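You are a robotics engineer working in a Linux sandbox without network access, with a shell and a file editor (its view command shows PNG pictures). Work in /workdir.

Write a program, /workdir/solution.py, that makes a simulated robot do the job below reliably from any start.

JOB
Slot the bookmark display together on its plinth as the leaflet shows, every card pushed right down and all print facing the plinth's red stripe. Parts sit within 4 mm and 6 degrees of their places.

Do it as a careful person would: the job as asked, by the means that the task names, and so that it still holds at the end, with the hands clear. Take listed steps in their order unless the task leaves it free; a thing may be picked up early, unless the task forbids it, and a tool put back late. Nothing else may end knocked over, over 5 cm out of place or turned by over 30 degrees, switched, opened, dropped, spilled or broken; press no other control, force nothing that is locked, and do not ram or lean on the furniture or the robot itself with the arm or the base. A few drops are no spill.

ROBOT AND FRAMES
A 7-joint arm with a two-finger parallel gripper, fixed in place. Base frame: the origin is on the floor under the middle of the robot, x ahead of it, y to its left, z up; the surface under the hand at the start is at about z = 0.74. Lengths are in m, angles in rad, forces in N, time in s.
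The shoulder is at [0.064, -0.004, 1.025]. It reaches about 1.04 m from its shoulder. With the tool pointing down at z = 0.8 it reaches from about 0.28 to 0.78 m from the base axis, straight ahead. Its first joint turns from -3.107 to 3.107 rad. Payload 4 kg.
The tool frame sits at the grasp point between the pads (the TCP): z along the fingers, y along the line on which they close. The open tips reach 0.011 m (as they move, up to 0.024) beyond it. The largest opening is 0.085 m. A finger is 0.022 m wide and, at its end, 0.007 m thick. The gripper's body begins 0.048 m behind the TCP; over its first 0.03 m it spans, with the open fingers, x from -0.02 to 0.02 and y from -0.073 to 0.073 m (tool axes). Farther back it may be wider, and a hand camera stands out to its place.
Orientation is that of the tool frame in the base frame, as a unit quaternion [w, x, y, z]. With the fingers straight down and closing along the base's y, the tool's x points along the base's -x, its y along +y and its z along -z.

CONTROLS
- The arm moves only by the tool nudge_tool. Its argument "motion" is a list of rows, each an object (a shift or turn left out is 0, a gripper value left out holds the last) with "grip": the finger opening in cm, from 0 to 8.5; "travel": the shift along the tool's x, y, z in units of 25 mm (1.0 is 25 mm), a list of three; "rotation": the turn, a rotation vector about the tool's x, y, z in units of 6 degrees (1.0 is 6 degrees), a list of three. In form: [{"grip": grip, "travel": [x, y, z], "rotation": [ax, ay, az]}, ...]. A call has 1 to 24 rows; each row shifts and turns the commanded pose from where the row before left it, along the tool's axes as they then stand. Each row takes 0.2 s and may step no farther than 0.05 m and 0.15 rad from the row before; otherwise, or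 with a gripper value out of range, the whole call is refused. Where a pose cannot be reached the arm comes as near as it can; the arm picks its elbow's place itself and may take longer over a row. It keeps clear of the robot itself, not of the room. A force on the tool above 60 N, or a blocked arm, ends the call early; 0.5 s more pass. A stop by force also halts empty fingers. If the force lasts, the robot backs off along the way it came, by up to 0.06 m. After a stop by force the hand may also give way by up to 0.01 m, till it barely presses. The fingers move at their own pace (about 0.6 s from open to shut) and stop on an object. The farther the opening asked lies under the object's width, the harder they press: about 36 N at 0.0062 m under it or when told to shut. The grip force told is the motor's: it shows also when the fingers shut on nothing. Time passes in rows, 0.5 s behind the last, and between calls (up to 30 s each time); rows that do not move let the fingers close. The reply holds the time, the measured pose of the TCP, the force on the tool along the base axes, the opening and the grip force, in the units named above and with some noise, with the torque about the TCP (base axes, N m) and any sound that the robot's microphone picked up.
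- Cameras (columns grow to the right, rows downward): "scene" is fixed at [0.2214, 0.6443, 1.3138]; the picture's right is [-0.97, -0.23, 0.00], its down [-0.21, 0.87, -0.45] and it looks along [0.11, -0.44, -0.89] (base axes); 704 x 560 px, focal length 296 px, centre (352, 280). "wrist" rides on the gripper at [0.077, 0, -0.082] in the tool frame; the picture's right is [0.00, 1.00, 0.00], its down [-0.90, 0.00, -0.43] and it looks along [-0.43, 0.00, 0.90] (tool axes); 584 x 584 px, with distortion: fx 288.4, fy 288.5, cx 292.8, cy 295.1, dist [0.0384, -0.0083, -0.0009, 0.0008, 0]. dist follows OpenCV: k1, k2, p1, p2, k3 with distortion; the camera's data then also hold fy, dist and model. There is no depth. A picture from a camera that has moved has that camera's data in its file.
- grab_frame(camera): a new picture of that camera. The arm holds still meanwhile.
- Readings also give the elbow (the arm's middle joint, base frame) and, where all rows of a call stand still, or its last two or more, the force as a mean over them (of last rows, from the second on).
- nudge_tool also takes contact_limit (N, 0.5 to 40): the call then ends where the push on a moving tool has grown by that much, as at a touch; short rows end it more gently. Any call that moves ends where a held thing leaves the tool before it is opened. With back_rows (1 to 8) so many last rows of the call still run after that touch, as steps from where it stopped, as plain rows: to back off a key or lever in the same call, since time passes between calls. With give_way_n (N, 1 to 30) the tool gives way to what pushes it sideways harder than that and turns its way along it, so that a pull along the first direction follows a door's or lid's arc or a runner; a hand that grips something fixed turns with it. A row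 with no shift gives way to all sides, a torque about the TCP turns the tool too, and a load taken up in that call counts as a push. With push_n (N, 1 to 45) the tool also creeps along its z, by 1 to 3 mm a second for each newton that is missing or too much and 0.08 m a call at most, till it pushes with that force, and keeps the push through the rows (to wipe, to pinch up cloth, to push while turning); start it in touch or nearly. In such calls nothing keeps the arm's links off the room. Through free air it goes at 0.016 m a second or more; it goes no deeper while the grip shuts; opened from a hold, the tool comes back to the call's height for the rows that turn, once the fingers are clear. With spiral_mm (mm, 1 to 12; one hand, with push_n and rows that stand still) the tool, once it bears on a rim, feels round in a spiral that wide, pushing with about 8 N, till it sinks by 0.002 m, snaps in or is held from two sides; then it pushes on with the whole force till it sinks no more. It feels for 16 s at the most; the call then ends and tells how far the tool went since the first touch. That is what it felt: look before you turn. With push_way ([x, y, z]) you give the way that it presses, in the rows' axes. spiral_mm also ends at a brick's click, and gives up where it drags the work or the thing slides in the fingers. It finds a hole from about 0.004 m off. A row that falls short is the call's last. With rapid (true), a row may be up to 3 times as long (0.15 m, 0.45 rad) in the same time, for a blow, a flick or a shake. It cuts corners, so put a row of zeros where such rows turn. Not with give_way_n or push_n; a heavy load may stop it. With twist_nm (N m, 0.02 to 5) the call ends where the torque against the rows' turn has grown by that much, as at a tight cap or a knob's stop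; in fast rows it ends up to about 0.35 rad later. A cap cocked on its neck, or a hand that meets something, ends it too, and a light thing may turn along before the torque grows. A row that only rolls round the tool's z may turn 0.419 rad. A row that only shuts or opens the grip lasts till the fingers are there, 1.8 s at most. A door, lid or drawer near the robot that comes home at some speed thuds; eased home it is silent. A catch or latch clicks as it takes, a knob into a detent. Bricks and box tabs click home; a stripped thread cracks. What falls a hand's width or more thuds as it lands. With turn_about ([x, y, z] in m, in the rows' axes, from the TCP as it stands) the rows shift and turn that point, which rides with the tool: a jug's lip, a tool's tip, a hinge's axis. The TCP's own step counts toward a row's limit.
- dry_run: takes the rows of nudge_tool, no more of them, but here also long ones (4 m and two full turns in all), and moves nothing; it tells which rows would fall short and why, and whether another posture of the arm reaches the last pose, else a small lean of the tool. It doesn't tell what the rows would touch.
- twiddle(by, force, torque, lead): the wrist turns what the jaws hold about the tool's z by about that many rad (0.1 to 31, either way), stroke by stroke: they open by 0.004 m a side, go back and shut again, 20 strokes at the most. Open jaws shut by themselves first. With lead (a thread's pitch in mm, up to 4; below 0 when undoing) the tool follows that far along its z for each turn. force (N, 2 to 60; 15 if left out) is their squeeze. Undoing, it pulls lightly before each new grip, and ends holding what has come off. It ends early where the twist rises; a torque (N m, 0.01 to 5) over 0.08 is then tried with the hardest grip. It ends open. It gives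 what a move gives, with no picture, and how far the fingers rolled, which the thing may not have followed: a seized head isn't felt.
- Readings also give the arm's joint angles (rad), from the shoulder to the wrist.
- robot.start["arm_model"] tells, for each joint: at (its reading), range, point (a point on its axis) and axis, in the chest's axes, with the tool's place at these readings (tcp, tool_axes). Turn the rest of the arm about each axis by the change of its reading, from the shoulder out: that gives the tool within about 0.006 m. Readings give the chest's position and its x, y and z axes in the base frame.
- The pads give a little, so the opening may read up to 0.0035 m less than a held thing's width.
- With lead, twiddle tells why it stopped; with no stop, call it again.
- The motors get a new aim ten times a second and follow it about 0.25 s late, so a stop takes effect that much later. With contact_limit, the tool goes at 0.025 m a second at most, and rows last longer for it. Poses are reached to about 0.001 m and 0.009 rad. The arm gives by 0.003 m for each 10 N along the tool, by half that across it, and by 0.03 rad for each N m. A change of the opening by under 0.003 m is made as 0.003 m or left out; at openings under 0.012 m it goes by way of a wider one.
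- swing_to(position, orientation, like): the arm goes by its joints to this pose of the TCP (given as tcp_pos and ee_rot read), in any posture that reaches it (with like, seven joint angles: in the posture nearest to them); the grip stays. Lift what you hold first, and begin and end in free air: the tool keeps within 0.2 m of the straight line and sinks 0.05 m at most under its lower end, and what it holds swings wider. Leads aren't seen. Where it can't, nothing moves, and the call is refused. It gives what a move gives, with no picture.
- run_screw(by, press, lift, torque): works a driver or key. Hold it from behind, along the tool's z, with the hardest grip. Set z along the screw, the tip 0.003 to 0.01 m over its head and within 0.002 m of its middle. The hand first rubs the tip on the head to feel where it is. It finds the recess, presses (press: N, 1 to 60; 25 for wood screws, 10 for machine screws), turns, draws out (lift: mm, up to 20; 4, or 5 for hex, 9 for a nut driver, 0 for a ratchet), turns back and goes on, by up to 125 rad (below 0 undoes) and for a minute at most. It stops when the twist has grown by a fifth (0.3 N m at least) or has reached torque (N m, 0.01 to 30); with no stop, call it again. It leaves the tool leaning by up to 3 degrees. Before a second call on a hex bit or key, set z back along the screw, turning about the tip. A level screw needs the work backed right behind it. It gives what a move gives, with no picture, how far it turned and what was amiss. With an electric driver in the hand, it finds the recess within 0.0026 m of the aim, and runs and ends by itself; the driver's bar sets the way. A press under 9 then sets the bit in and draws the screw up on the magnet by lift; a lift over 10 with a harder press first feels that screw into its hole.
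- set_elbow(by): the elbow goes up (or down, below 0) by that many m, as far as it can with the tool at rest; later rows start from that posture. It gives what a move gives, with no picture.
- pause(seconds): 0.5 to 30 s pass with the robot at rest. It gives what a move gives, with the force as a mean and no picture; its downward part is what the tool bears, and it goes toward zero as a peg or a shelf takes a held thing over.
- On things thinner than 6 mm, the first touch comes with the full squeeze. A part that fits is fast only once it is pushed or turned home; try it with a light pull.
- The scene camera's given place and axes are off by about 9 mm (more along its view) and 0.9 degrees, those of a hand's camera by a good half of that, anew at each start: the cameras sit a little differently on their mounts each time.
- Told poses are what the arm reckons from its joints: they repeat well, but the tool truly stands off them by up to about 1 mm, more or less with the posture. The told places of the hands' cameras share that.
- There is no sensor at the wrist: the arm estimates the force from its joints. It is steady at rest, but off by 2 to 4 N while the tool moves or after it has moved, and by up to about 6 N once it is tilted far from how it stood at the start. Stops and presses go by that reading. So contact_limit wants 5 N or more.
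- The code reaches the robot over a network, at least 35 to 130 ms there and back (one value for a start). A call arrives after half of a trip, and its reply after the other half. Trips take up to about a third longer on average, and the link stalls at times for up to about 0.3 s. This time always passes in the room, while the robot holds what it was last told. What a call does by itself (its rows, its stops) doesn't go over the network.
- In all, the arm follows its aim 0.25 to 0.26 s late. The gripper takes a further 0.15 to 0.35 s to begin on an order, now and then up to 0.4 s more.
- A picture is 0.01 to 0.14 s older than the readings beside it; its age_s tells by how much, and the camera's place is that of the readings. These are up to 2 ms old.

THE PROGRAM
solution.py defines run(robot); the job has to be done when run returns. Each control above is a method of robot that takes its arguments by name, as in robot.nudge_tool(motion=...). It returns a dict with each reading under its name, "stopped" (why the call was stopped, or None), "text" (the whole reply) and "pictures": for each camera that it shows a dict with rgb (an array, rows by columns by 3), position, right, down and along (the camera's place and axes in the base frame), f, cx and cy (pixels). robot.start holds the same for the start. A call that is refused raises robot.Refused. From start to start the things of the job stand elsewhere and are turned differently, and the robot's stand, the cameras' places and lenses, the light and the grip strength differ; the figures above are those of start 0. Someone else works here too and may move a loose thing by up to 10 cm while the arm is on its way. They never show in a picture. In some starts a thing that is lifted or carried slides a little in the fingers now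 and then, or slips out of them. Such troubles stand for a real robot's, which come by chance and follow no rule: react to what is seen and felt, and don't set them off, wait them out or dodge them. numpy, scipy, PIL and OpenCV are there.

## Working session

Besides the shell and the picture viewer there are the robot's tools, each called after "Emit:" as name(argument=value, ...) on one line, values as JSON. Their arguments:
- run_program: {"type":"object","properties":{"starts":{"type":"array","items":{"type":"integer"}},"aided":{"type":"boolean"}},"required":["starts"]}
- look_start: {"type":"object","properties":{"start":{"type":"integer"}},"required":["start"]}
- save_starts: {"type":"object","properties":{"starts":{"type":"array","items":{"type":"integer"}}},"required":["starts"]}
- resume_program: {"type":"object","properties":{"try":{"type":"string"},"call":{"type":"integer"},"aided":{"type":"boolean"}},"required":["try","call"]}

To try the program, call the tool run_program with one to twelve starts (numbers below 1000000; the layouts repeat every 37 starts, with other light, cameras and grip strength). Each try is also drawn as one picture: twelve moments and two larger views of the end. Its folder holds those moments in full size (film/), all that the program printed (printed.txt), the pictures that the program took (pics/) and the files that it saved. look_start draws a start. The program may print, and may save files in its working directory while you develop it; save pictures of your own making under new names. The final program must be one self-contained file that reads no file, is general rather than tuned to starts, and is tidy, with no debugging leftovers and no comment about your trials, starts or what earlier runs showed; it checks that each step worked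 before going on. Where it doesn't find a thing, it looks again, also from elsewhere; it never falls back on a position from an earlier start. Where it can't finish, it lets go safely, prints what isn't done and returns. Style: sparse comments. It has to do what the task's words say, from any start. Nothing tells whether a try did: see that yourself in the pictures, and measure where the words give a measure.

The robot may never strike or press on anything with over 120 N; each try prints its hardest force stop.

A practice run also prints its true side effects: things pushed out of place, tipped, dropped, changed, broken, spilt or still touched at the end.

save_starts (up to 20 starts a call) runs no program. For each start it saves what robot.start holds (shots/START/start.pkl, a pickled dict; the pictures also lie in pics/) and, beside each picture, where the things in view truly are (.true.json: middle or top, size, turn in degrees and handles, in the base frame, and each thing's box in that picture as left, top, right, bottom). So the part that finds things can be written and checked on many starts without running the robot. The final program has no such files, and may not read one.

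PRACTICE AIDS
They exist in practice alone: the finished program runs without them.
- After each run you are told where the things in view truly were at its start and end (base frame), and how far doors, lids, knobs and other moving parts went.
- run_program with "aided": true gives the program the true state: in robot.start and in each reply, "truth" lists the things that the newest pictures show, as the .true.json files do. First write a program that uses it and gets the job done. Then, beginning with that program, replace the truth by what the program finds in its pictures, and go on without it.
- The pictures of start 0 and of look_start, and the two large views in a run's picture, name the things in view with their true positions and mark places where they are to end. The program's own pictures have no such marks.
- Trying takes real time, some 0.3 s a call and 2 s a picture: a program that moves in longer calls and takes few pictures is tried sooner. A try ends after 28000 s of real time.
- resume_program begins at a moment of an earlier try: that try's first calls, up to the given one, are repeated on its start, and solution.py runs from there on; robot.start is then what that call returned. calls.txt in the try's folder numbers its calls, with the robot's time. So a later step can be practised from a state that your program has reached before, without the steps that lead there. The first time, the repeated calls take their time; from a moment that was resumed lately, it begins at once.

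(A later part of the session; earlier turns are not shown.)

Emit:
run_program(starts=[0,3,7,11,16,20,24,27,31,35], aided=true)

```text
start 0: the program ran to its end; ended at 382 s after 160 calls; force stops 0; side effects: none; picture: runs/117_start0/film.png
truly, at the start (base frame, m): display plinth middle [0.407, 0.468, 0.746], turned 134.0 degrees; yellow tier card middle [0.576, 0.238, 0.781], turned -26.0 degrees; orange tier card middle [0.597, 0.282, 0.793], turned -26.0 degrees; red tier card middle [0.618, 0.325, 0.804], turned -26.0 degrees; header card middle [0.639, 0.368, 0.818], turned -26.0 degrees; side card middle [0.334, 0.633, 0.809], turned -13.0 degrees; side card middle [0.226, 0.658, 0.809], turned -13.0 degrees; divider card middle [0.278, 0.635, 0.813], turned -13.0 degrees; grooved card holder middle [0.608, 0.303, 0.753], turned -26.0 degrees; grooved card holder middle [0.28, 0.645, 0.753], turned 77.0 degrees; bookmark display leaflet middle [0.572, 0.691, 0.873], turned -41.0 degrees
truly, at the end (base frame, m): display plinth middle [0.407, 0.47, 0.746], turned 135.0 degrees; yellow tier card middle [0.442, 0.504, 0.787], turned 135.0 degrees; orange tier card middle [0.599, 0.28, 0.793], turned -25.0 degrees; red tier card middle [0.619, 0.324, 0.804], turned -25.0 degrees; header card middle [0.64, 0.368, 0.818], turned -25.0 degrees; side card middle [0.363, 0.514, 0.804], turned 135.0 degrees; side card middle [0.452, 0.426, 0.804], turned 135.0 degrees; divider card middle [0.278, 0.635, 0.813], turned -12.0 degrees; bookmark display leaflet middle [0.572, 0.691, 0.873], turned -41.0 degrees; grooved card holder middle [0.28, 0.645, 0.753], turned 78.0 degrees; grooved card holder middle [0.609, 0.302, 0.753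], turned -25.0 degrees
DROP yellow tier ['carry', 'fetch', 'place'] t 205.6 [0.5394, 0.3313, 0.9724] call 89
  plan cost 4.5 open 0.02 pitch -24 at [50.   5.9 71.2] 5s
  stand yellow tier calls 122-134 28s base 2 
Not done: (test ends here) recovered. Still to slot in: yellow tier, orange tier, red tier, divider, header.
t 382.1 calls 160

start 3: the program ran to its end; ended at 246 s after 102 calls; force stops 0; side effects: none; picture: runs/117_start3/film.png
truly, at the start (base frame, m): display plinth middle [0.35, 0.445, 0.746], turned 50.0 degrees; yellow tier card middle [0.442, 0.215, 0.781], turned -53.0 degrees; orange tier card middle [0.481, 0.244, 0.793], turned -53.0 degrees; red tier card middle [0.519, 0.273, 0.804], turned -53.0 degrees; header card middle [0.557, 0.302, 0.818], turned -53.0 degrees; side card middle [0.234, 0.575, 0.809], turned -31.0 degrees; side card middle [0.139, 0.631, 0.809], turned -31.0 degrees; divider card middle [0.181, 0.594, 0.813], turned -31.0 degrees; grooved card holder middle [0.186, 0.603, 0.753], turned 59.0 degrees; grooved card holder middle [0.5, 0.258, 0.753], turned -53.0 degrees
truly, at the end (base frame, m): display plinth middle [0.35, 0.444, 0.746], turned 49.0 degrees; yellow tier card middle [0.442, 0.215, 0.781], turned -53.0 degrees; orange tier card middle [0.481, 0.244, 0.793], turned -53.0 degrees; red tier card middle [0.519, 0.273, 0.804], turned -53.0 degrees; header card middle [0.557, 0.302, 0.818], turned -53.0 degrees; side card middle [0.391, 0.491, 0.804], turned 49.0 degrees; side card middle [0.309, 0.397, 0.804], turned 49.0 degrees; divider card middle [0.181, 0.595, 0.813], turned -32.0 degrees; grooved card holder middle [0.5, 0.258, 0.753], turned -53.0 degrees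; grooved card holder middle [0.186, 0.603, 0.753], turned 58.0 degrees
DROP side card 2 ['carry', 'fetch', 'place'] t 136.3 [0.1553, 0.6281, 0.998] call 61
Not done: (test ends here) recovered. Still to slot in: side card 2, yellow tier, orange tier, red tier, divider, header.
t 246.5 calls 102

start 7: the program ran to its end; ended at 343 s after 134 calls; force stops 0; side effects: none; picture: runs/117_start7/film.png
truly, at the start (base frame, m): display plinth middle [0.373, 0.488, 0.746], turned -13.0 degrees; yellow tier card middle [0.475, 0.285, 0.781], turned -70.0 degrees; orange tier card middle [0.52, 0.301, 0.793], turned -70.0 degrees; red tier card middle [0.566, 0.318, 0.804], turned -70.0 degrees; header card middle [0.611, 0.334, 0.818], turned -70.0 degrees; side card middle [0.222, 0.596, 0.809], turned -77.0 degrees; side card middle [0.198, 0.704, 0.809], turned -77.0 degrees; divider card middle [0.2, 0.648, 0.813], turned -77.0 degrees
truly, at the end (base frame, m): display plinth middle [0.373, 0.488, 0.746], turned -14.0 degrees; yellow tier card middle [0.475, 0.285, 0.781], turned -70.0 degrees; orange tier card middle [0.52, 0.301, 0.793], turned -70.0 degrees; red tier card middle [0.566, 0.318, 0.804], turned -70.0 degrees; header card middle [0.611, 0.334, 0.818], turned -70.0 degrees; side card middle [0.433, 0.473, 0.804], turned -14.0 degrees; side card middle [0.196, 0.702, 0.809], turned -78.0 degrees; divider card middle [0.2, 0.646, 0.813], turned -78.0 degrees; grooved card holder middle [0.209, 0.648, 0.753], turned 12.0 degrees; bookmark display leaflet middle [0.632, 0.57, 0.873], turned -43.0 degrees; grooved card holder middle [0.543, 0.309, 0.753], turned -70.0 degrees
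DROP side card 1 ['carry', 'fetch', 'place'] t 93.3 [0.3124, 0.5611, 0.9982] call 36
  plan cost 3.3 open 0.021 pitch 24 at [-65.9  -6.4  28.5] 7s
  stand side card 1 calls 62-72 17s base None 
  plan cost 0.1 open 0.013 pitch 0 at [ 1.9  0.  75.8] 2s
  stand side card 1 calls 97-109 19s base 1 
Not done: (test ends here) recovered. Still to slot in: side card 1, side card 2, yellow tier, orange tier, red tier, divider, header.
t 342.8 calls 134

start 11: the program ran to its end; ended at 573 s after 206 calls; force stops 0; side effects: none; picture: runs/117_start11/film.png
truly, at the start (base frame, m): display plinth middle [0.44, 0.423, 0.746], turned 63.0 degrees; yellow tier card middle [0.501, 0.203, 0.781], turned -53.0 degrees; orange tier card middle [0.539, 0.231, 0.793], turned -53.0 degrees; red tier card middle [0.578, 0.26, 0.804], turned -53.0 degrees; header card middle [0.616, 0.289, 0.818], turned -53.0 degrees; side card middle [0.29, 0.564, 0.809], turned -77.0 degrees; side card middle [0.265, 0.672, 0.809], turned -77.0 degrees; divider card middle [0.268, 0.616, 0.813], turned -77.0 degrees; grooved card holder middle [0.278, 0.618, 0.753], turned 13.0 degrees
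truly, at the end (base frame, m): display plinth middle [0.44, 0.421, 0.746], turned 64.0 degrees; yellow tier card middle [0.501, 0.203, 0.781], turned -53.0 degrees; orange tier card middle [0.539, 0.231, 0.793], turned -53.0 degrees; red tier card middle [0.578, 0.26, 0.804], turned -53.0 degrees; header card middle [0.616, 0.289, 0.818], turned -53.0 degrees; side card middle [0.468, 0.476, 0.804], turned 64.0 degrees; side card middle [0.414, 0.365, 0.804], turned 64.0 degrees; divider card middle [0.268, 0.616, 0.813], turned -75.0 degrees; grooved card holder middle [0.559, 0.246, 0.753], turned -53.0 degrees
  feel side card 1
DROP side card 2 ['carry', 'fetch', 'place'] t 155.0 [0.3349, 0.5771, 0.9979] call 65
  plan cost 10.3 open 0.032 pitch -52 at [-62.5  14.6   8.4] 4s
  stand side card 2 calls 109-125 37s base None 
  plan cost 0.7 open 0.013 pitch 0 at [16.7  0.  84.8] 2s
  stand side card 2 calls 156-166 21s base 1 
  no lift side card 2 call 180
Not done: (test ends here) recovered. Still to slot in: side card 2, yellow tier, orange tier, red tier, divider, header.
t 573.3 calls 205

start 16: the program ran to its end; ended at 431 s after 224 calls; force stops 0; side effects: none; picture: runs/117_start16/film.png
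truly, at the start (base frame, m): display plinth middle [0.427, 0.398, 0.746], turned -34.0 degrees; yellow tier card middle [0.498, 0.204, 0.781], turned -66.0 degrees; orange tier card middle [0.542, 0.223, 0.793], turned -66.0 degrees; red tier card middle [0.586, 0.242, 0.804], turned -66.0 degrees; header card middle [0.63, 0.262, 0.818], turned -66.0 degrees; side card middle [0.261, 0.555, 0.809], turned -35.0 degrees; side card middle [0.171, 0.618, 0.809], turned -35.0 degrees; divider card middle [0.211, 0.578, 0.813], turned -35.0 degrees; grooved card holder middle [0.564, 0.233, 0.753], turned -66.0 degrees; bookmark display leaflet middle [0.623, 0.513, 0.873], turned -47.0 degrees
truly, at the end (base frame, m): display plinth middle [0.426, 0.398, 0.746], turned -34.0 degrees; yellow tier card middle [0.399, 0.357, 0.787], turned -34.0 degrees; orange tier card middle [0.421, 0.39, 0.799], turned -34.0 degrees; red tier card middle [0.442, 0.421, 0.81], turned -34.0 degrees; header card middle [0.63, 0.261, 0.818], turned -67.0 degrees; side card middle [0.477, 0.362, 0.804], turned -34.0 degrees; side card middle [0.375, 0.432, 0.804], turned -34.0 degrees; divider card middle [0.42, 0.388, 0.819], turned -34.0 degrees; grooved card holder middle [0.218, 0.589, 0.753], turned 54.0 degrees; bookmark display leaflet middle [0.623, 0.513, 0.873], turned -47.0 degrees; grooved card holder middle [0.563, 0.232, 0.753], turned -67.0 degrees
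DROP divider ['carry', 'fetch', 'place'] t 272.9 [0.4157, 0.4166, 1.0306] call 156
  plan cost 0.0 open 0.013 pitch 0 at [-27.2   0.   97.8] 5s
  stand divider calls 182-198 35s base 1 
Not done: (test ends here) recovered. Still to slot in: divider, header.
t 431.3 calls 223

start 20: the program ran to its end; ended at 348 s after 133 calls; force stops 0; side effects: none; picture: runs/117_start20/film.png
truly, at the start (base frame, m): display plinth middle [0.298, 0.393, 0.746], turned -43.0 degrees; yellow tier card middle [0.463, 0.213, 0.781], turned -52.0 degrees; orange tier card middle [0.501, 0.242, 0.793], turned -52.0 degrees; red tier card middle [0.539, 0.272, 0.804], turned -52.0 degrees; header card middle [0.577, 0.301, 0.818], turned -52.0 degrees; side card middle [0.163, 0.443, 0.809], turned -45.0 degrees; side card middle [0.086, 0.521, 0.809], turned -45.0 degrees; divider card middle [0.118, 0.475, 0.813], turned -45.0 degrees; grooved card holder middle [0.125, 0.482, 0.753], turned 45.0 degrees; grooved card holder middle [0.52, 0.257, 0.753], turned -52.0 degrees; bookmark display leaflet middle [0.496, 0.662, 0.873], turned -56.0 degrees
truly, at the end (base frame, m): display plinth middle [0.297, 0.39, 0.746], turned -44.0 degrees; yellow tier card middle [0.463, 0.213, 0.781], turned -52.0 degrees; orange tier card middle [0.501, 0.242, 0.793], turned -52.0 degrees; red tier card middle [0.539, 0.272, 0.804], turned -52.0 degrees; header card middle [0.577, 0.301, 0.818], turned -52.0 degrees; side card middle [0.341, 0.347, 0.804], turned -44.0 degrees; side card middle [0.087, 0.52, 0.809], turned -47.0 degrees; divider card middle [0.118, 0.474, 0.813], turned -46.0 degrees; grooved card holder middle [0.52, 0.257, 0.753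], turned -52.0 degrees; grooved card holder middle [0.125, 0.481, 0.753], turned 43.0 degrees
DROP side card 1 ['carry', 'fetch', 'place'] t 95.0 [0.3153, 0.3833, 0.9979] call 36
  plan none 5s
  slide plan ('Slide', 19, {'push_n': 4}) 1s [316.9 355.6 753.4]
  slide side card 1 calls 52-66 52s base None 
  plan cost 7.4 open 0.028 pitch -42 at [ 50.2  13.8 110.7] 2s
  stand side card 1 calls 91-107 34s base 1 
Not done: (test ends here) recovered. Still to slot in: side card 1, side card 2, yellow tier, orange tier, red tier, divider, header.
t 348.3 calls 132

start 24: the program ran to its end; ended at 280 s after 102 calls; force stops 0; side effects: none; picture: runs/117_start24/film.png
truly, at the start (base frame, m): display plinth middle [0.389, 0.327, 0.746], turned -144.0 degrees; yellow tier card middle [0.481, 0.12, 0.781], turned -72.0 degrees; orange tier card middle [0.527, 0.135, 0.793], turned -72.0 degrees; red tier card middle [0.572, 0.15, 0.804], turned -72.0 degrees; header card middle [0.618, 0.164, 0.818], turned -72.0 degrees; side card middle [0.26, 0.382, 0.809], turned -44.0 degrees; side card middle [0.181, 0.459, 0.809], turned -44.0 degrees; divider card middle [0.213, 0.413, 0.813], turned -44.0 degrees; grooved card holder middle [0.549, 0.142, 0.753], turned -72.0 degrees
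truly, at the end (base frame, m): display plinth middle [0.389, 0.327, 0.746], turned -145.0 degrees; yellow tier card middle [0.481, 0.12, 0.781], turned -72.0 degrees; orange tier card middle [0.527, 0.135, 0.793], turned -72.0 degrees; red tier card middle [0.572, 0.15, 0.804], turned -72.0 degrees; header card middle [0.618, 0.164, 0.818], turned -72.0 degrees; side card middle [0.338, 0.291, 0.804], turned -145.0 degrees; side card middle [0.181, 0.462, 0.809], turned -45.0 degrees; divider card middle [0.214, 0.416, 0.813], turned -45.0 degrees; grooved card holder middle [0.221, 0.423, 0.753], turned 45.0 degrees; grooved card holder middle [0.549, 0.142, 0.753], turned -72.0 degrees
DROP side card 1 ['carry', 'fetch', 'place'] t 97.9 [0.2648, 0.3886, 0.9977] call 37
  plan cost 7.0 open 0.022 pitch -42 at [-51.6  11.9  57.9] 6s
  stand side card 1 calls 63-75 26s base 1 
Not done: (test ends here) recovered. Still to slot in: side card 1, side card 2, yellow tier, orange tier, red tier, divider, header.
t 280.1 calls 102

start 27: the program ran to its end; ended at 892 s after 292 calls; force stops 0; side effects: none; picture: runs/117_start27/film.png
truly, at the start (base frame, m): display plinth middle [0.488, 0.399, 0.746], turned -34.0 degrees; yellow tier card middle [0.597, 0.24, 0.781], turned -61.0 degrees; orange tier card middle [0.639, 0.264, 0.793], turned -61.0 degrees; red tier card middle [0.681, 0.287, 0.804], turned -61.0 degrees; header card middle [0.723, 0.31, 0.818], turned -61.0 degrees; side card middle [0.333, 0.564, 0.809], turned -18.0 degrees; side card middle [0.228, 0.597, 0.809], turned -18.0 degrees; divider card middle [0.277, 0.571, 0.813], turned -18.0 degrees; grooved card holder middle [0.28, 0.58, 0.753], turned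 72.0 degrees
truly, at the end (base frame, m): display plinth middle [0.488, 0.399, 0.746], turned -34.0 degrees; yellow tier card middle [0.597, 0.24, 0.781], turned -61.0 degrees; orange tier card middle [0.639, 0.264, 0.793], turned -61.0 degrees; red tier card middle [0.681, 0.287, 0.804], turned -61.0 degrees; header card middle [0.723, 0.31, 0.818], turned -61.0 degrees; side card middle [0.538, 0.363, 0.804], turned -34.0 degrees; side card middle [0.228, 0.602, 0.809], turned -16.0 degrees; divider card middle [0.279, 0.579, 0.813], turned -16.0 degrees; grooved card holder middle [0.66, 0.275, 0.753], turned -61.0 degrees; bookmark display leaflet middle [0.698, 0.61, 0.873], turned -51.0 degrees; grooved card holder middle [0.282, 0.589, 0.753], turned 74.0 degrees
DROP side card 1 ['carry', 'fetch', 'place'] t 97.3 [0.5264, 0.3814, 0.9975] call 37
  plan none 6s
  slide plan ('Slide', 28, {'push_n': 4}) 7s [546.2 387.4 751.4]
  slide side card 1 calls 53-61 49s base None 
  plan none 4s
  slide plan ('Push', 3, {'contact_limit': 8}) 4s [542.6 387.4 753.2]
  slide side card 1 calls 76-84 43s base None 
  plan cost 8.2 open 0.017 pitch -42 at [ 39.   13.7 -20.9] 2s
  stand side card 1 calls 109-119 15s base None 
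  plan cost 1.0 open 0.013 pitch 0 at [ 41.3   0.  -15. ] 10s
  stand side card 1 calls 150-164 34s base None 
  plan cost 0.7 open 0.013 pitch 0 at [50.7  0.  -3. ] 5s
  stop ['release', 'insert', 'stand'] None call 211
  stand side card 1 calls 195-211 38s base None 
DROP side card 1 ['carry', 'fetch', 'place'] t 757.6 [0.3263, 0.5466, 0.9716] call 243
Not done: (test ends here) recovered. Still to slot in: side card 1, side card 2, yellow tier, orange tier, red tier, divider, header.
t 891.9 calls 291

start 31: the program ran to its end; ended at 276 s after 118 calls; force stops 0; side effects: none; picture: runs/117_start31/film.png
truly, at the start (base frame, m): display plinth middle [0.375, 0.348, 0.746], turned 130.0 degrees; yellow tier card middle [0.453, 0.163, 0.781], turned -61.0 degrees; orange tier card middle [0.495, 0.187, 0.793], turned -61.0 degrees; red tier card middle [0.537, 0.21, 0.804], turned -61.0 degrees; header card middle [0.579, 0.233, 0.818], turned -61.0 degrees; side card middle [0.274, 0.517, 0.809], turned -31.0 degrees; side card middle [0.18, 0.574, 0.809], turned -31.0 degrees; divider card middle [0.222, 0.537, 0.813], turned -31.0 degrees; grooved card holder middle [0.516, 0.198, 0.753], turned -61.0 degrees
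truly, at the end (base frame, m): display plinth middle [0.375, 0.348, 0.746], turned 130.0 degrees; yellow tier card middle [0.453, 0.163, 0.781], turned -61.0 degrees; orange tier card middle [0.495, 0.187, 0.793], turned -61.0 degrees; red tier card middle [0.537, 0.21, 0.804], turned -61.0 degrees; header card middle [0.579, 0.233, 0.818], turned -61.0 degrees; side card middle [0.334, 0.396, 0.804], turned 130.0 degrees; side card middle [0.181, 0.573, 0.809], turned -31.0 degrees; divider card middle [0.223, 0.536, 0.813], turned -31.0 degrees; grooved card holder middle [0.516, 0.198, 0.753], turned -61.0 degrees; bookmark display leaflet middle [0.638, 0.509, 0.873], turned -35.0 degrees; grooved card holder middle [0.228, 0.545, 0.753], turned 59.0 degrees
DROP side card 1 ['carry', 'fetch', 'place'] t 101.0 [0.3182, 0.4479, 0.9986] call 37
  plan cost 0.1 open 0.013 pitch 0 at [ 1.9  0.  75.8] 6s
  stand side card 1 calls 63-77 28s base 1 
  no lift side card 1 call 91
Not done: (test ends here) recovered. Still to slot in: side card 1, side card 2, yellow tier, orange tier, red tier, divider, header.
t 275.8 calls 117

start 35: the program ran to its end; ended at 326 s after 148 calls; force stops 0; side effects: none; picture: runs/117_start35/film.png
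truly, at the start (base frame, m): display plinth middle [0.419, 0.408, 0.746], turned 165.0 degrees; yellow tier card middle [0.548, 0.149, 0.781], turned -36.0 degrees; orange tier card middle [0.577, 0.188, 0.793], turned -36.0 degrees; red tier card middle [0.605, 0.227, 0.804], turned -36.0 degrees; header card middle [0.633, 0.266, 0.818], turned -36.0 degrees; side card middle [0.245, 0.46, 0.809], turned -45.0 degrees; side card middle [0.166, 0.537, 0.809], turned -45.0 degrees; divider card middle [0.199, 0.491, 0.813], turned -45.0 degrees; grooved card holder middle [0.591, 0.207, 0.753], turned -36.0 degrees; bookmark display leaflet middle [0.687, 0.537, 0.873], turned -39.0 degrees; grooved card holder middle [0.206, 0.499, 0.753], turned 45.0 degrees
truly, at the end (base frame, m): display plinth middle [0.419, 0.408, 0.746], turned 165.0 degrees; yellow tier card middle [0.431, 0.455, 0.787], turned 165.0 degrees; orange tier card middle [0.577, 0.188, 0.793], turned -36.0 degrees; red tier card middle [0.605, 0.227, 0.804], turned -36.0 degrees; header card middle [0.634, 0.266, 0.818], turned -36.0 degrees; side card middle [0.36, 0.424, 0.804], turned 165.0 degrees; side card middle [0.478, 0.393, 0.804], turned 165.0 degrees; divider card middle [0.198, 0.492, 0.813], turned -44.0 degrees; bookmark display leaflet middle [0.687, 0.537, 0.873], turned -39.0 degrees; grooved card holder middle [0.205, 0.499, 0.753], turned 46.0 degrees
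DROP yellow tier ['carry', 'fetch', 'place'] t 184.6 [0.5188, 0.2754, 0.9731] call 86
  plan cost 0.7 open 0.013 pitch 0 at [73.3  0.  58. ] 10s
  stand yellow tier calls 113-123 18s base 2 
Not done: (test ends here) recovered. Still to slot in: yellow tier, orange tier, red tier, divider, header.
t 326.1 calls 148
```

```bash
cd /workdir && cp dev/final_111.py solution.py
```

```text
(no output)
```

```bash
cd /workdir && cat src/*.py > solution.py && cp solution.py dev/final_118.py && python3 -m py_compile solution.py && wc -l solution.py && (python3 -m pyflakes solution.py 2>/dev/null || true); grep -n -i -E "pickle|open\(|truth|print\(|debug|trial|/workdir|LAST|SHOTS" solution.py; python3 - <<'EOF'
import ast,re
s=open('/workdir/solution.py').read(); t=ast.parse(s)
names=[n.name for n in ast.walk(t) if isinstance(n,(ast.FunctionDef,ast.ClassDef))]
names+=[a.asname or a.name for n in ast.walk(t) if isinstance(n,(ast.Import,ast.ImportFrom)) for a in n.names]
names+=[x.id for n in t.body if isinstance(n,ast.Assign) for tg in n.targets for x in ast.walk(tg) if isinstance(x,ast.Name)]
print('unused',[n for n in set(names) if len(re.findall(r'\b'+n+r'\b',s))<2]); print('longest line',max(map(len,s.split('\n'))))
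EOF
```

```text
1894 solution.py
357:    def totals(trials, blur):
360:        at = np.clip((np.float32(trials) @ slopes.T - traces[0].offsets[0]) / Trace.STEP + 0.5, 0, table.shape[1] - 1)
368:        trials = np.clip(best[:, None] + np.vstack([0 * spans, steps]), -1, 1)
369:        total = totals(trials, max(0.5 * size, 0.5))
370:        best = trials[np.arange(len(best)), total.argmax(1)]
535:        """Keeps a reply, and the place where the fingers last came to shut on nothing."""
915:        trials = ranked(poses, blur, count)[:, None] @ pose(slab.middle + steps[:, :3], steps[:, 3:]) @ pose(-slab.middle)
916:        poses = trials[np.arange(len(trials)), merits(trials.reshape(-1, 4, 4), blur).reshape(len(trials), -1).argmax(1)]
1524:        """Finds everything that stands on the table, near its last place or else anywhere."""
1893:        print(f"Not done: {why}. Still to slot in: {', '.join(card.name for card in to_do)}.")
unused ['run']
longest line 134
```

Emit:
run_program(starts=[114,115,116,117,118,119,120,121,122,123,124,125])

```text
start 114: the program ran to its end; ended at 355 s after 193 calls; force stops 0; side effects: none; picture: runs/118_start114/film.png
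truly, at the start (base frame, m): display plinth middle [0.35, 0.445, 0.746], turned 50.0 degrees; yellow tier card middle [0.442, 0.215, 0.781], turned -53.0 degrees; orange tier card middle [0.481, 0.244, 0.793], turned -53.0 degrees; red tier card middle [0.519, 0.273, 0.804], turned -53.0 degrees; header card middle [0.557, 0.302, 0.818], turned -53.0 degrees; side card middle [0.234, 0.575, 0.809], turned -31.0 degrees; side card middle [0.139, 0.631, 0.809], turned -31.0 degrees; divider card middle [0.181, 0.594, 0.813], turned -31.0 degrees; grooved card holder middle [0.186, 0.603, 0.753], turned 59.0 degrees
truly, at the end (base frame, m): display plinth middle [0.348, 0.446, 0.746], turned 49.0 degrees; yellow tier card middle [0.384, 0.415, 0.787], turned 49.0 degrees; orange tier card middle [0.355, 0.44, 0.799], turned 49.0 degrees; red tier card middle [0.326, 0.465, 0.81], turned 49.0 degrees; header card middle [0.31, 0.478, 0.88], turned 49.0 degrees; side card middle [0.388, 0.493, 0.804], turned 49.0 degrees; side card middle [0.308, 0.399, 0.804], turned 49.0 degrees; divider card middle [0.356, 0.439, 0.819], turned 49.0 degrees; grooved card holder middle [0.5, 0.258, 0.753], turned -53.0 degrees; bookmark display leaflet middle [0.605, 0.617, 0.873], turned -37.0 degrees; grooved card holder middle [0.186, 0.603, 0.753], turned 59.0 degrees

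start 115: the program ran to its end; ended at 390 s after 199 calls; force stops 0; side effects: none; picture: runs/118_start115/film.png
truly, at the start (base frame, m): display plinth middle [0.406, 0.48, 0.746], turned -149.0 degrees; yellow tier card middle [0.524, 0.257, 0.781], turned -20.0 degrees; orange tier card middle [0.54, 0.302, 0.793], turned -20.0 degrees; red tier card middle [0.557, 0.347, 0.804], turned -20.0 degrees; header card middle [0.574, 0.392, 0.818], turned -20.0 degrees; side card middle [0.231, 0.559, 0.809], turned -57.0 degrees; side card middle [0.171, 0.651, 0.809], turned -57.0 degrees; divider card middle [0.193, 0.6, 0.813], turned -57.0 degrees; grooved card holder middle [0.549, 0.324, 0.753], turned -20.0 degrees
truly, at the end (base frame, m): display plinth middle [0.406, 0.48, 0.746], turned -148.0 degrees; yellow tier card middle [0.38, 0.522, 0.787], turned -148.0 degrees; orange tier card middle [0.401, 0.489, 0.799], turned -148.0 degrees; red tier card middle [0.421, 0.457, 0.81], turned -148.0 degrees; header card middle [0.432, 0.44, 0.88], turned -148.0 degrees; side card middle [0.353, 0.448, 0.804], turned -148.0 degrees; side card middle [0.459, 0.514, 0.804], turned -148.0 degrees; divider card middle [0.4, 0.49, 0.819], turned -148.0 degrees; grooved card holder middle [0.2, 0.607, 0.753], turned 33.0 degrees; bookmark display leaflet middle [0.634, 0.659, 0.873], turned -58.0 degrees; grooved card holder middle [0.549, 0.326, 0.753], turned -20.0 degrees

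start 116: the program ran to its end; ended at 388 s after 198 calls; force stops 0; side effects: none; picture: runs/118_start116/film.png
truly, at the start (base frame, m): display plinth middle [0.461, 0.4, 0.746], turned -154.0 degrees; yellow tier card middle [0.613, 0.186, 0.781], turned -15.0 degrees; orange tier card middle [0.625, 0.233, 0.793], turned -15.0 degrees; red tier card middle [0.637, 0.279, 0.804], turned -15.0 degrees; header card middle [0.65, 0.325, 0.818], turned -15.0 degrees; side card middle [0.319, 0.482, 0.809], turned -68.0 degrees; side card middle [0.278, 0.584, 0.809], turned -68.0 degrees; divider card middle [0.289, 0.529, 0.813], turned -68.0 degrees; grooved card holder middle [0.631, 0.256, 0.753], turned -15.0 degrees
truly, at the end (base frame, m): display plinth middle [0.461, 0.401, 0.746], turned -155.0 degrees; yellow tier card middle [0.441, 0.444, 0.787], turned -155.0 degrees; orange tier card middle [0.458, 0.409, 0.799], turned -155.0 degrees; red tier card middle [0.474, 0.375, 0.81], turned -155.0 degrees; header card middle [0.482, 0.357, 0.88], turned -155.0 degrees; side card middle [0.405, 0.375, 0.804], turned -155.0 degrees; side card middle [0.518, 0.427, 0.804], turned -155.0 degrees; divider card middle [0.457, 0.41, 0.819], turned -155.0 degrees; grooved card holder middle [0.298, 0.533, 0.753], turned 21.0 degrees; bookmark display leaflet middle [0.678, 0.592, 0.873], turned -55.0 degrees; grooved card holder middle [0.631, 0.256, 0.753], turned -15.0 degrees

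start 117: the program ran to its end; ended at 381 s after 199 calls; force stops 0; side effects: none; picture: runs/118_start117/film.png
truly, at the start (base frame, m): display plinth middle [0.386, 0.363, 0.746], turned -178.0 degrees; yellow tier card middle [0.492, 0.091, 0.781], turned -38.0 degrees; orange tier card middle [0.522, 0.129, 0.793], turned -38.0 degrees; red tier card middle [0.551, 0.166, 0.804], turned -38.0 degrees; header card middle [0.581, 0.204, 0.818], turned -38.0 degrees; side card middle [0.256, 0.489, 0.809], turned -23.0 degrees; side card middle [0.155, 0.533, 0.809], turned -23.0 degrees; divider card middle [0.202, 0.502, 0.813], turned -23.0 degrees; grooved card holder middle [0.206, 0.511, 0.753], turned 67.0 degrees
truly, at the end (base frame, m): display plinth middle [0.386, 0.363, 0.746], turned -178.0 degrees; yellow tier card middle [0.384, 0.411, 0.787], turned -178.0 degrees; orange tier card middle [0.385, 0.372, 0.799], turned -178.0 degrees; red tier card middle [0.387, 0.334, 0.81], turned -178.0 degrees; header card middle [0.388, 0.313, 0.88], turned -178.0 degrees; side card middle [0.324, 0.36, 0.804], turned -178.0 degrees; side card middle [0.448, 0.365, 0.804], turned -178.0 degrees; divider card middle [0.386, 0.373, 0.819], turned -178.0 degrees; grooved card holder middle [0.206, 0.511, 0.753], turned 67.0 degrees; bookmark display leaflet middle [0.62, 0.544, 0.873], turned -66.0 degrees; grooved card holder middle [0.536, 0.147, 0.753], turned -38.0 degrees

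start 118: the program ran to its end; ended at 477 s after 245 calls; force stops 0; side effects: none; picture: runs/118_start118/film.png
truly, at the start (base frame, m): display plinth middle [0.373, 0.488, 0.746], turned -13.0 degrees; yellow tier card middle [0.475, 0.285, 0.781], turned -70.0 degrees; orange tier card middle [0.52, 0.301, 0.793], turned -70.0 degrees; red tier card middle [0.566, 0.318, 0.804], turned -70.0 degrees; header card middle [0.611, 0.334, 0.818], turned -70.0 degrees; side card middle [0.222, 0.596, 0.809], turned -77.0 degrees; side card middle [0.198, 0.704, 0.809], turned -77.0 degrees; divider card middle [0.2, 0.648, 0.813], turned -77.0 degrees; grooved card holder middle [0.21, 0.65, 0.753], turned 13.0 degrees; grooved card holder middle [0.543, 0.309, 0.753], turned -70.0 degrees
truly, at the end (base frame, m): display plinth middle [0.373, 0.487, 0.746], turned -13.0 degrees; yellow tier card middle [0.363, 0.441, 0.787], turned -12.0 degrees; orange tier card middle [0.371, 0.479, 0.799], turned -12.0 degrees; red tier card middle [0.38, 0.516, 0.81], turned -12.0 degrees; header card middle [0.384, 0.535, 0.88], turned -12.0 degrees; side card middle [0.434, 0.474, 0.804], turned -13.0 degrees; side card middle [0.313, 0.501, 0.804], turned -13.0 degrees; divider card middle [0.371, 0.477, 0.819], turned -13.0 degrees; grooved card holder middle [0.21, 0.646, 0.753], turned 13.0 degrees; grooved card holder middle [0.543, 0.31, 0.753], turned -70.0 degrees; bookmark display leaflet middle [0.632, 0.57, 0.873], turned -43.0 degrees

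start 119: the program ran to its end; ended at 363 s after 195 calls; force stops 0; side effects: none; picture: runs/118_start119/film.png
truly, at the start (base frame, m): display plinth middle [0.372, 0.45, 0.746], turned -134.0 degrees; yellow tier card middle [0.532, 0.213, 0.781], turned -29.0 degrees; orange tier card middle [0.555, 0.255, 0.793], turned -29.0 degrees; red tier card middle [0.578, 0.297, 0.804], turned -29.0 degrees; header card middle [0.601, 0.339, 0.818], turned -29.0 degrees; side card middle [0.265, 0.567, 0.809], turned -51.0 degrees; side card middle [0.195, 0.652, 0.809], turned -51.0 degrees; divider card middle [0.222, 0.603, 0.813], turned -51.0 degrees; grooved card holder middle [0.23, 0.609, 0.753], turned 39.0 degrees
truly, at the end (base frame, m): display plinth middle [0.372, 0.449, 0.746], turned -134.0 degrees; yellow tier card middle [0.338, 0.482, 0.787], turned -134.0 degrees; orange tier card middle [0.366, 0.455, 0.799], turned -134.0 degrees; red tier card middle [0.394, 0.429, 0.81], turned -134.0 degrees; header card middle [0.408, 0.415, 0.88], turned -134.0 degrees; side card middle [0.33, 0.405, 0.804], turned -134.0 degrees; side card middle [0.416, 0.494, 0.804], turned -134.0 degrees; divider card middle [0.366, 0.456, 0.819], turned -134.0 degrees; grooved card holder middle [0.231, 0.609, 0.753], turned 38.0 degrees; bookmark display leaflet middle [0.559, 0.684, 0.873], turned -35.0 degrees; grooved card holder middle [0.566, 0.275, 0.753], turned -29.0 degrees

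start 120: the program ran to its end; ended at 367 s after 195 calls; force stops 0; side effects: none; picture: runs/118_start120/film.png
truly, at the start (base frame, m): display plinth middle [0.312, 0.345, 0.746], turned 61.0 degrees; yellow tier card middle [0.475, 0.216, 0.781], turned -41.0 degrees; orange tier card middle [0.507, 0.252, 0.793], turned -41.0 degrees; red tier card middle [0.538, 0.288, 0.804], turned -41.0 degrees; header card middle [0.57, 0.324, 0.818], turned -41.0 degrees; side card middle [0.25, 0.563, 0.809], turned -18.0 degrees; side card middle [0.145, 0.598, 0.809], turned -18.0 degrees; divider card middle [0.195, 0.571, 0.813], turned -18.0 degrees; grooved card holder middle [0.198, 0.581, 0.753], turned 72.0 degrees; bookmark display leaflet middle [0.562, 0.561, 0.873], turned -49.0 degrees; grooved card holder middle [0.522, 0.27, 0.753], turned -41.0 degrees
truly, at the end (base frame, m): display plinth middle [0.309, 0.345, 0.746], turned 61.0 degrees; yellow tier card middle [0.351, 0.322, 0.787], turned 61.0 degrees; orange tier card middle [0.316, 0.341, 0.799], turned 61.0 degrees; red tier card middle [0.283, 0.359, 0.81], turned 61.0 degrees; header card middle [0.265, 0.369, 0.88], turned 61.0 degrees; side card middle [0.338, 0.399, 0.804], turned 62.0 degrees; side card middle [0.279, 0.291, 0.804], turned 61.0 degrees; divider card middle [0.317, 0.34, 0.819], turned 61.0 degrees; grooved card holder middle [0.522, 0.27, 0.753], turned -42.0 degrees; bookmark display leaflet middle [0.562, 0.561, 0.873], turned -49.0 degrees; grooved card holder middle [0.197, 0.581, 0.753], turned 72.0 degrees

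start 121: the program ran to its end; ended at 346 s after 194 calls; force stops 0; side effects: none; picture: runs/118_start121/film.png
truly, at the start (base frame, m): display plinth middle [0.441, 0.5, 0.746], turned 16.0 degrees; yellow tier card middle [0.486, 0.252, 0.781], turned -47.0 degrees; orange tier card middle [0.521, 0.285, 0.793], turned -47.0 degrees; red tier card middle [0.557, 0.317, 0.804], turned -47.0 degrees; header card middle [0.592, 0.349, 0.818], turned -47.0 degrees; side card middle [0.264, 0.562, 0.809], turned -59.0 degrees; side card middle [0.207, 0.656, 0.809], turned -59.0 degrees; divider card middle [0.227, 0.604, 0.813], turned -59.0 degrees; grooved card holder middle [0.236, 0.609, 0.753], turned 31.0 degrees; grooved card holder middle [0.539, 0.301, 0.753], turned -47.0 degrees
truly, at the end (base frame, m): display plinth middle [0.44, 0.501, 0.746], turned 16.0 degrees; yellow tier card middle [0.453, 0.455, 0.787], turned 16.0 degrees; orange tier card middle [0.442, 0.493, 0.799], turned 16.0 degrees; red tier card middle [0.432, 0.529, 0.81], turned 16.0 degrees; header card middle [0.427, 0.548, 0.88], turned 16.0 degrees; side card middle [0.5, 0.518, 0.804], turned 16.0 degrees; side card middle [0.38, 0.484, 0.804], turned 16.0 degrees; divider card middle [0.443, 0.492, 0.819], turned 16.0 degrees; grooved card holder middle [0.539, 0.301, 0.753], turned -47.0 degrees; grooved card holder middle [0.237, 0.607, 0.753], turned 32.0 degrees; bookmark display leaflet middle [0.562, 0.751, 0.873], turned -53.0 degrees

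start 122: the program ran to its end; ended at 391 s after 198 calls; force stops 0; side effects: none; picture: runs/118_start122/film.png
truly, at the start (base frame, m): display plinth middle [0.44, 0.423, 0.746], turned 63.0 degrees; yellow tier card middle [0.501, 0.203, 0.781], turned -53.0 degrees; orange tier card middle [0.539, 0.231, 0.793], turned -53.0 degrees; red tier card middle [0.578, 0.26, 0.804], turned -53.0 degrees; header card middle [0.616, 0.289, 0.818], turned -53.0 degrees; side card middle [0.29, 0.565, 0.809], turned -77.0 degrees; side card middle [0.265, 0.672, 0.809], turned -77.0 degrees; divider card middle [0.268, 0.616, 0.813], turned -77.0 degrees; grooved card holder middle [0.277, 0.618, 0.753], turned 13.0 degrees
truly, at the end (base frame, m): display plinth middle [0.441, 0.423, 0.746], turned 63.0 degrees; yellow tier card middle [0.483, 0.401, 0.787], turned 64.0 degrees; orange tier card middle [0.448, 0.419, 0.799], turned 64.0 degrees; red tier card middle [0.414, 0.436, 0.81], turned 63.0 degrees; header card middle [0.397, 0.445, 0.88], turned 64.0 degrees; side card middle [0.468, 0.478, 0.804], turned 63.0 degrees; side card middle [0.413, 0.367, 0.804], turned 63.0 degrees; divider card middle [0.449, 0.418, 0.819], turned 63.0 degrees; grooved card holder middle [0.558, 0.245, 0.753], turned -53.0 degrees; bookmark display leaflet middle [0.615, 0.651, 0.873], turned -46.0 degrees; grooved card holder middle [0.277, 0.617, 0.753], turned 14.0 degrees

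start 123: the program ran to its end; ended at 369 s after 196 calls; force stops 0; side effects: none; picture: runs/118_start123/film.png
truly, at the start (base frame, m): display plinth middle [0.411, 0.419, 0.746], turned -148.0 degrees; yellow tier card middle [0.576, 0.221, 0.781], turned -24.0 degrees; orange tier card middle [0.596, 0.265, 0.793], turned -24.0 degrees; red tier card middle [0.616, 0.309, 0.804], turned -24.0 degrees; header card middle [0.636, 0.353, 0.818], turned -24.0 degrees; side card middle [0.279, 0.501, 0.809], turned -57.0 degrees; side card middle [0.219, 0.593, 0.809], turned -57.0 degrees; divider card middle [0.24, 0.542, 0.813], turned -57.0 degrees; grooved card holder middle [0.249, 0.547, 0.753], turned 33.0 degrees
truly, at the end (base frame, m): display plinth middle [0.41, 0.418, 0.746], turned -147.0 degrees; yellow tier card middle [0.384, 0.458, 0.787], turned -147.0 degrees; orange tier card middle [0.405, 0.425, 0.799], turned -147.0 degrees; red tier card middle [0.426, 0.393, 0.81], turned -147.0 degrees; header card middle [0.436, 0.376, 0.88], turned -147.0 degrees; side card middle [0.358, 0.384, 0.804], turned -147.0 degrees; side card middle [0.461, 0.451, 0.804], turned -147.0 degrees; divider card middle [0.404, 0.426, 0.819], turned -147.0 degrees; grooved card holder middle [0.249, 0.547, 0.753], turned 35.0 degrees; grooved card holder middle [0.606, 0.287, 0.753], turned -24.0 degrees; bookmark display leaflet middle [0.637, 0.662, 0.873], turned -53.0 degrees

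start 124: the program ran to its end; ended at 854 s after 366 calls; force stops 0; side effects: none; picture: runs/118_start124/film.png
truly, at the start (base frame, m): display plinth middle [0.373, 0.494, 0.746], turned -47.0 degrees; yellow tier card middle [0.548, 0.326, 0.781], turned -24.0 degrees; orange tier card middle [0.568, 0.37, 0.793], turned -24.0 degrees; red tier card middle [0.588, 0.414, 0.804], turned -24.0 degrees; header card middle [0.607, 0.458, 0.818], turned -24.0 degrees; side card middle [0.225, 0.564, 0.809], turned -69.0 degrees; side card middle [0.185, 0.667, 0.809], turned -69.0 degrees; divider card middle [0.196, 0.612, 0.813], turned -69.0 degrees; grooved card holder middle [0.205, 0.616, 0.753], turned 21.0 degrees
truly, at the end (base frame, m): display plinth middle [0.372, 0.494, 0.746], turned -47.0 degrees; yellow tier card middle [0.337, 0.461, 0.787], turned -47.0 degrees; orange tier card middle [0.366, 0.488, 0.799], turned -47.0 degrees; red tier card middle [0.394, 0.514, 0.81], turned -47.0 degrees; header card middle [0.409, 0.528, 0.88], turned -47.0 degrees; side card middle [0.415, 0.449, 0.804], turned -47.0 degrees; side card middle [0.33, 0.54, 0.804], turned -47.0 degrees; divider card middle [0.365, 0.487, 0.819], turned -47.0 degrees; grooved card holder middle [0.211, 0.616, 0.753], turned 21.0 degrees; grooved card holder middle [0.578, 0.393, 0.753], turned -24.0 degrees; bookmark display leaflet middle [0.663, 0.644, 0.873], turned -48.0 degrees

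start 125: the program ran to its end; ended at 379 s after 196 calls; force stops 0; side effects: none; picture: runs/118_start125/film.png
truly, at the start (base frame, m): display plinth middle [0.42, 0.407, 0.746], turned -123.0 degrees; yellow tier card middle [0.647, 0.118, 0.781], turned -16.0 degrees; orange tier card middle [0.66, 0.164, 0.793], turned -16.0 degrees; red tier card middle [0.673, 0.21, 0.804], turned -16.0 degrees; header card middle [0.686, 0.257, 0.818], turned -16.0 degrees; side card middle [0.329, 0.499, 0.809], turned -43.0 degrees; side card middle [0.248, 0.574, 0.809], turned -43.0 degrees; divider card middle [0.282, 0.529, 0.813], turned -43.0 degrees; grooved card holder middle [0.666, 0.187, 0.753], turned -16.0 degrees; grooved card holder middle [0.289, 0.537, 0.753], turned 47.0 degrees; bookmark display leaflet middle [0.638, 0.637, 0.873], turned -49.0 degrees
truly, at the end (base frame, m): display plinth middle [0.42, 0.407, 0.746], turned -124.0 degrees; yellow tier card middle [0.381, 0.433, 0.787], turned -124.0 degrees; orange tier card middle [0.413, 0.411, 0.799], turned -124.0 degrees; red tier card middle [0.445, 0.39, 0.81], turned -124.0 degrees; header card middle [0.462, 0.379, 0.88], turned -124.0 degrees; side card middle [0.386, 0.355, 0.804], turned -124.0 degrees; side card middle [0.455, 0.458, 0.804], turned -124.0 degrees; divider card middle [0.413, 0.412, 0.819], turned -124.0 degrees; grooved card holder middle [0.289, 0.536, 0.753], turned 47.0 degrees; bookmark display leaflet middle [0.638, 0.637, 0.873], turned -49.0 degrees
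```

```bash
cd /workdir && ls runs/118_start124 && for s in $(seq 114 125); do echo -n "$s printed:[$(cat runs/118_start$s/printed.txt | head -c 200)] "; awk '{printf "%s", substr($4,1,1)}' runs/118_start$s/calls.txt | sed 's/\(sg\)\{6,\}/ SEEK /g' | grep -o SEEK | wc -l; done; for s in 114 118 124; do echo "== $s"; awk '{printf "%s", substr($4,1,1)}' runs/118_start$s/calls.txt | sed 's/\(sg\)\{6,\}/ SEEK /g'; echo; done; head -3 runs/118_start118/calls.txt | cut -c1-200
python3 - <<'EOF'
import numpy as np
# plinth x,y,yaw; yellow, orange, red, header, side1, side2, divider
R={114:[(348,446,49),(384,415),(355,440),(326,465),(310,478),(388,493),(308,399),(356,439)],
115:[(406,480,-148),(380,522),(401,489),(421,457),(432,440),(353,448),(459,514),(400,490)],
116:[(461,401,-155),(441,444),(458,409),(474,375),(482,357),(405,375),(518,427),(457,410)],
117:[(386,363,-178),(384,411),(385,372),(387,334),(388,313),(324,360),(448,365),(386,373)],
118:[(373,487,-13),(363,441),(371,479),(380,516),(384,535),(434,474),(313,501),(371,477)],
119:[(372,449,-134),(338,482),(366,455),(394,429),(408,415),(330,405),(416,494),(366,456)],
120:[(309,345,61),(351,322),(316,341),(283,359),(265,369),(338,399),(279,291),(317,340)],
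121:[(440,501,16),(453,455),(442,493),(432,529),(427,548),(500,518),(380,484),(443,492)],
122:[(441,423,63),(483,401),(448,419),(414,436),(397,445),(468,478),(413,367),(449,418)],
123:[(410,418,-147),(384,458),(405,425),(426,393),(436,376),(358,384),(461,451),(404,426)],
124:[(372,494,-47),(337,461),(366,488),(394,514),(409,528),(415,449),(330,540),(365,487)],
125:[(420,407,-124),(381,433),(413,411),(445,390),(462,379),(386,355),(455,458),(413,412)]}
want=np.array([(0,-48),(0,-9),(0,29),(0,49),(62,0),(-62,0),(0,-10)])
for s,r in R.items():
    a=np.radians(r[0][2]); M=np.array([[np.cos(a),-np.sin(a)],[np.sin(a),np.cos(a)]])
    print(s,np.linalg.norm((np.array(r[1:])-r[0][:2])@M-want,axis=1).max().round(1),end='; ')
EOF
cmp solution.py dev/final_118.py && echo same
```

```text
calls.txt
film
film.png
pics
printed.txt
solution.py
114 printed:[] 0
115 printed:[] 0
116 printed:[] 0
117 printed:[] 0
118 printed:[] 1
119 printed:[] 0
120 printed:[] 0
121 printed:[] 0
122 printed:[] 0
123 printed:[] 0
124 printed:[] 4
125 printed:[] 0
== 114
ngnsgsngnsngnsngnsgsgsgsgsngngnngngngngnngnnnsngnsngngnngngnngngnngnnnsngnsngngnngngngngnngnnnsngnsngngnngngngngnngnnnsngnsngngnngngngngnngnnnsngnsngngnngngngngnngnnnsngnsngngnngngngngnngnnnsng
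== 118
ngsgsngnsngnsngnsgsgsgsgsngngnngngngngnngnnnsngnsngngnngngnnnn SEEK nsngnnnnnnnsnngnnnnnnnnsngngnngngngngnngnnnsngnsngngnngngngngnngnnnsngnsngngnngngngngnngnnnsngnsngngnngngngngnngnnnsngnsngngnngngngngnngnngnnnsngnsngngnngngngngnngnnnsng
== 124
ngsgsngnsngnsngnsgsgsgsgsngngnngngnnn SEEK nsnnngnnn SEEK nsngnnnnnnnsssssnnnnn SEEK nsngnnnnnnnsssssnngnnnnnn SEEK nsngnnnnnnnsssssnngnnnnnnnnsngngnngngnngngnngnnnsngnsngngnngngngngnngnnnsngnsngngnngngngngnngnnnsngnsngngnngngngngnngnnnsngnsngngnngngnnnnsngngnngngngngnngnnnsngnsngngnngngngngnngnnnsngnsngngnngngngngnngnnnsng
1 1.6 s nudge_tool
2 1.7 s grab_frame
3 9.1 s swing_to
114 1.0; 115 1.7; 116 0.8; 117 1.1; 118 1.1; 119 1.2; 120 1.2; 121 0.8; 122 1.2; 123 1.3; 124 1.3; 125 1.5; same
```

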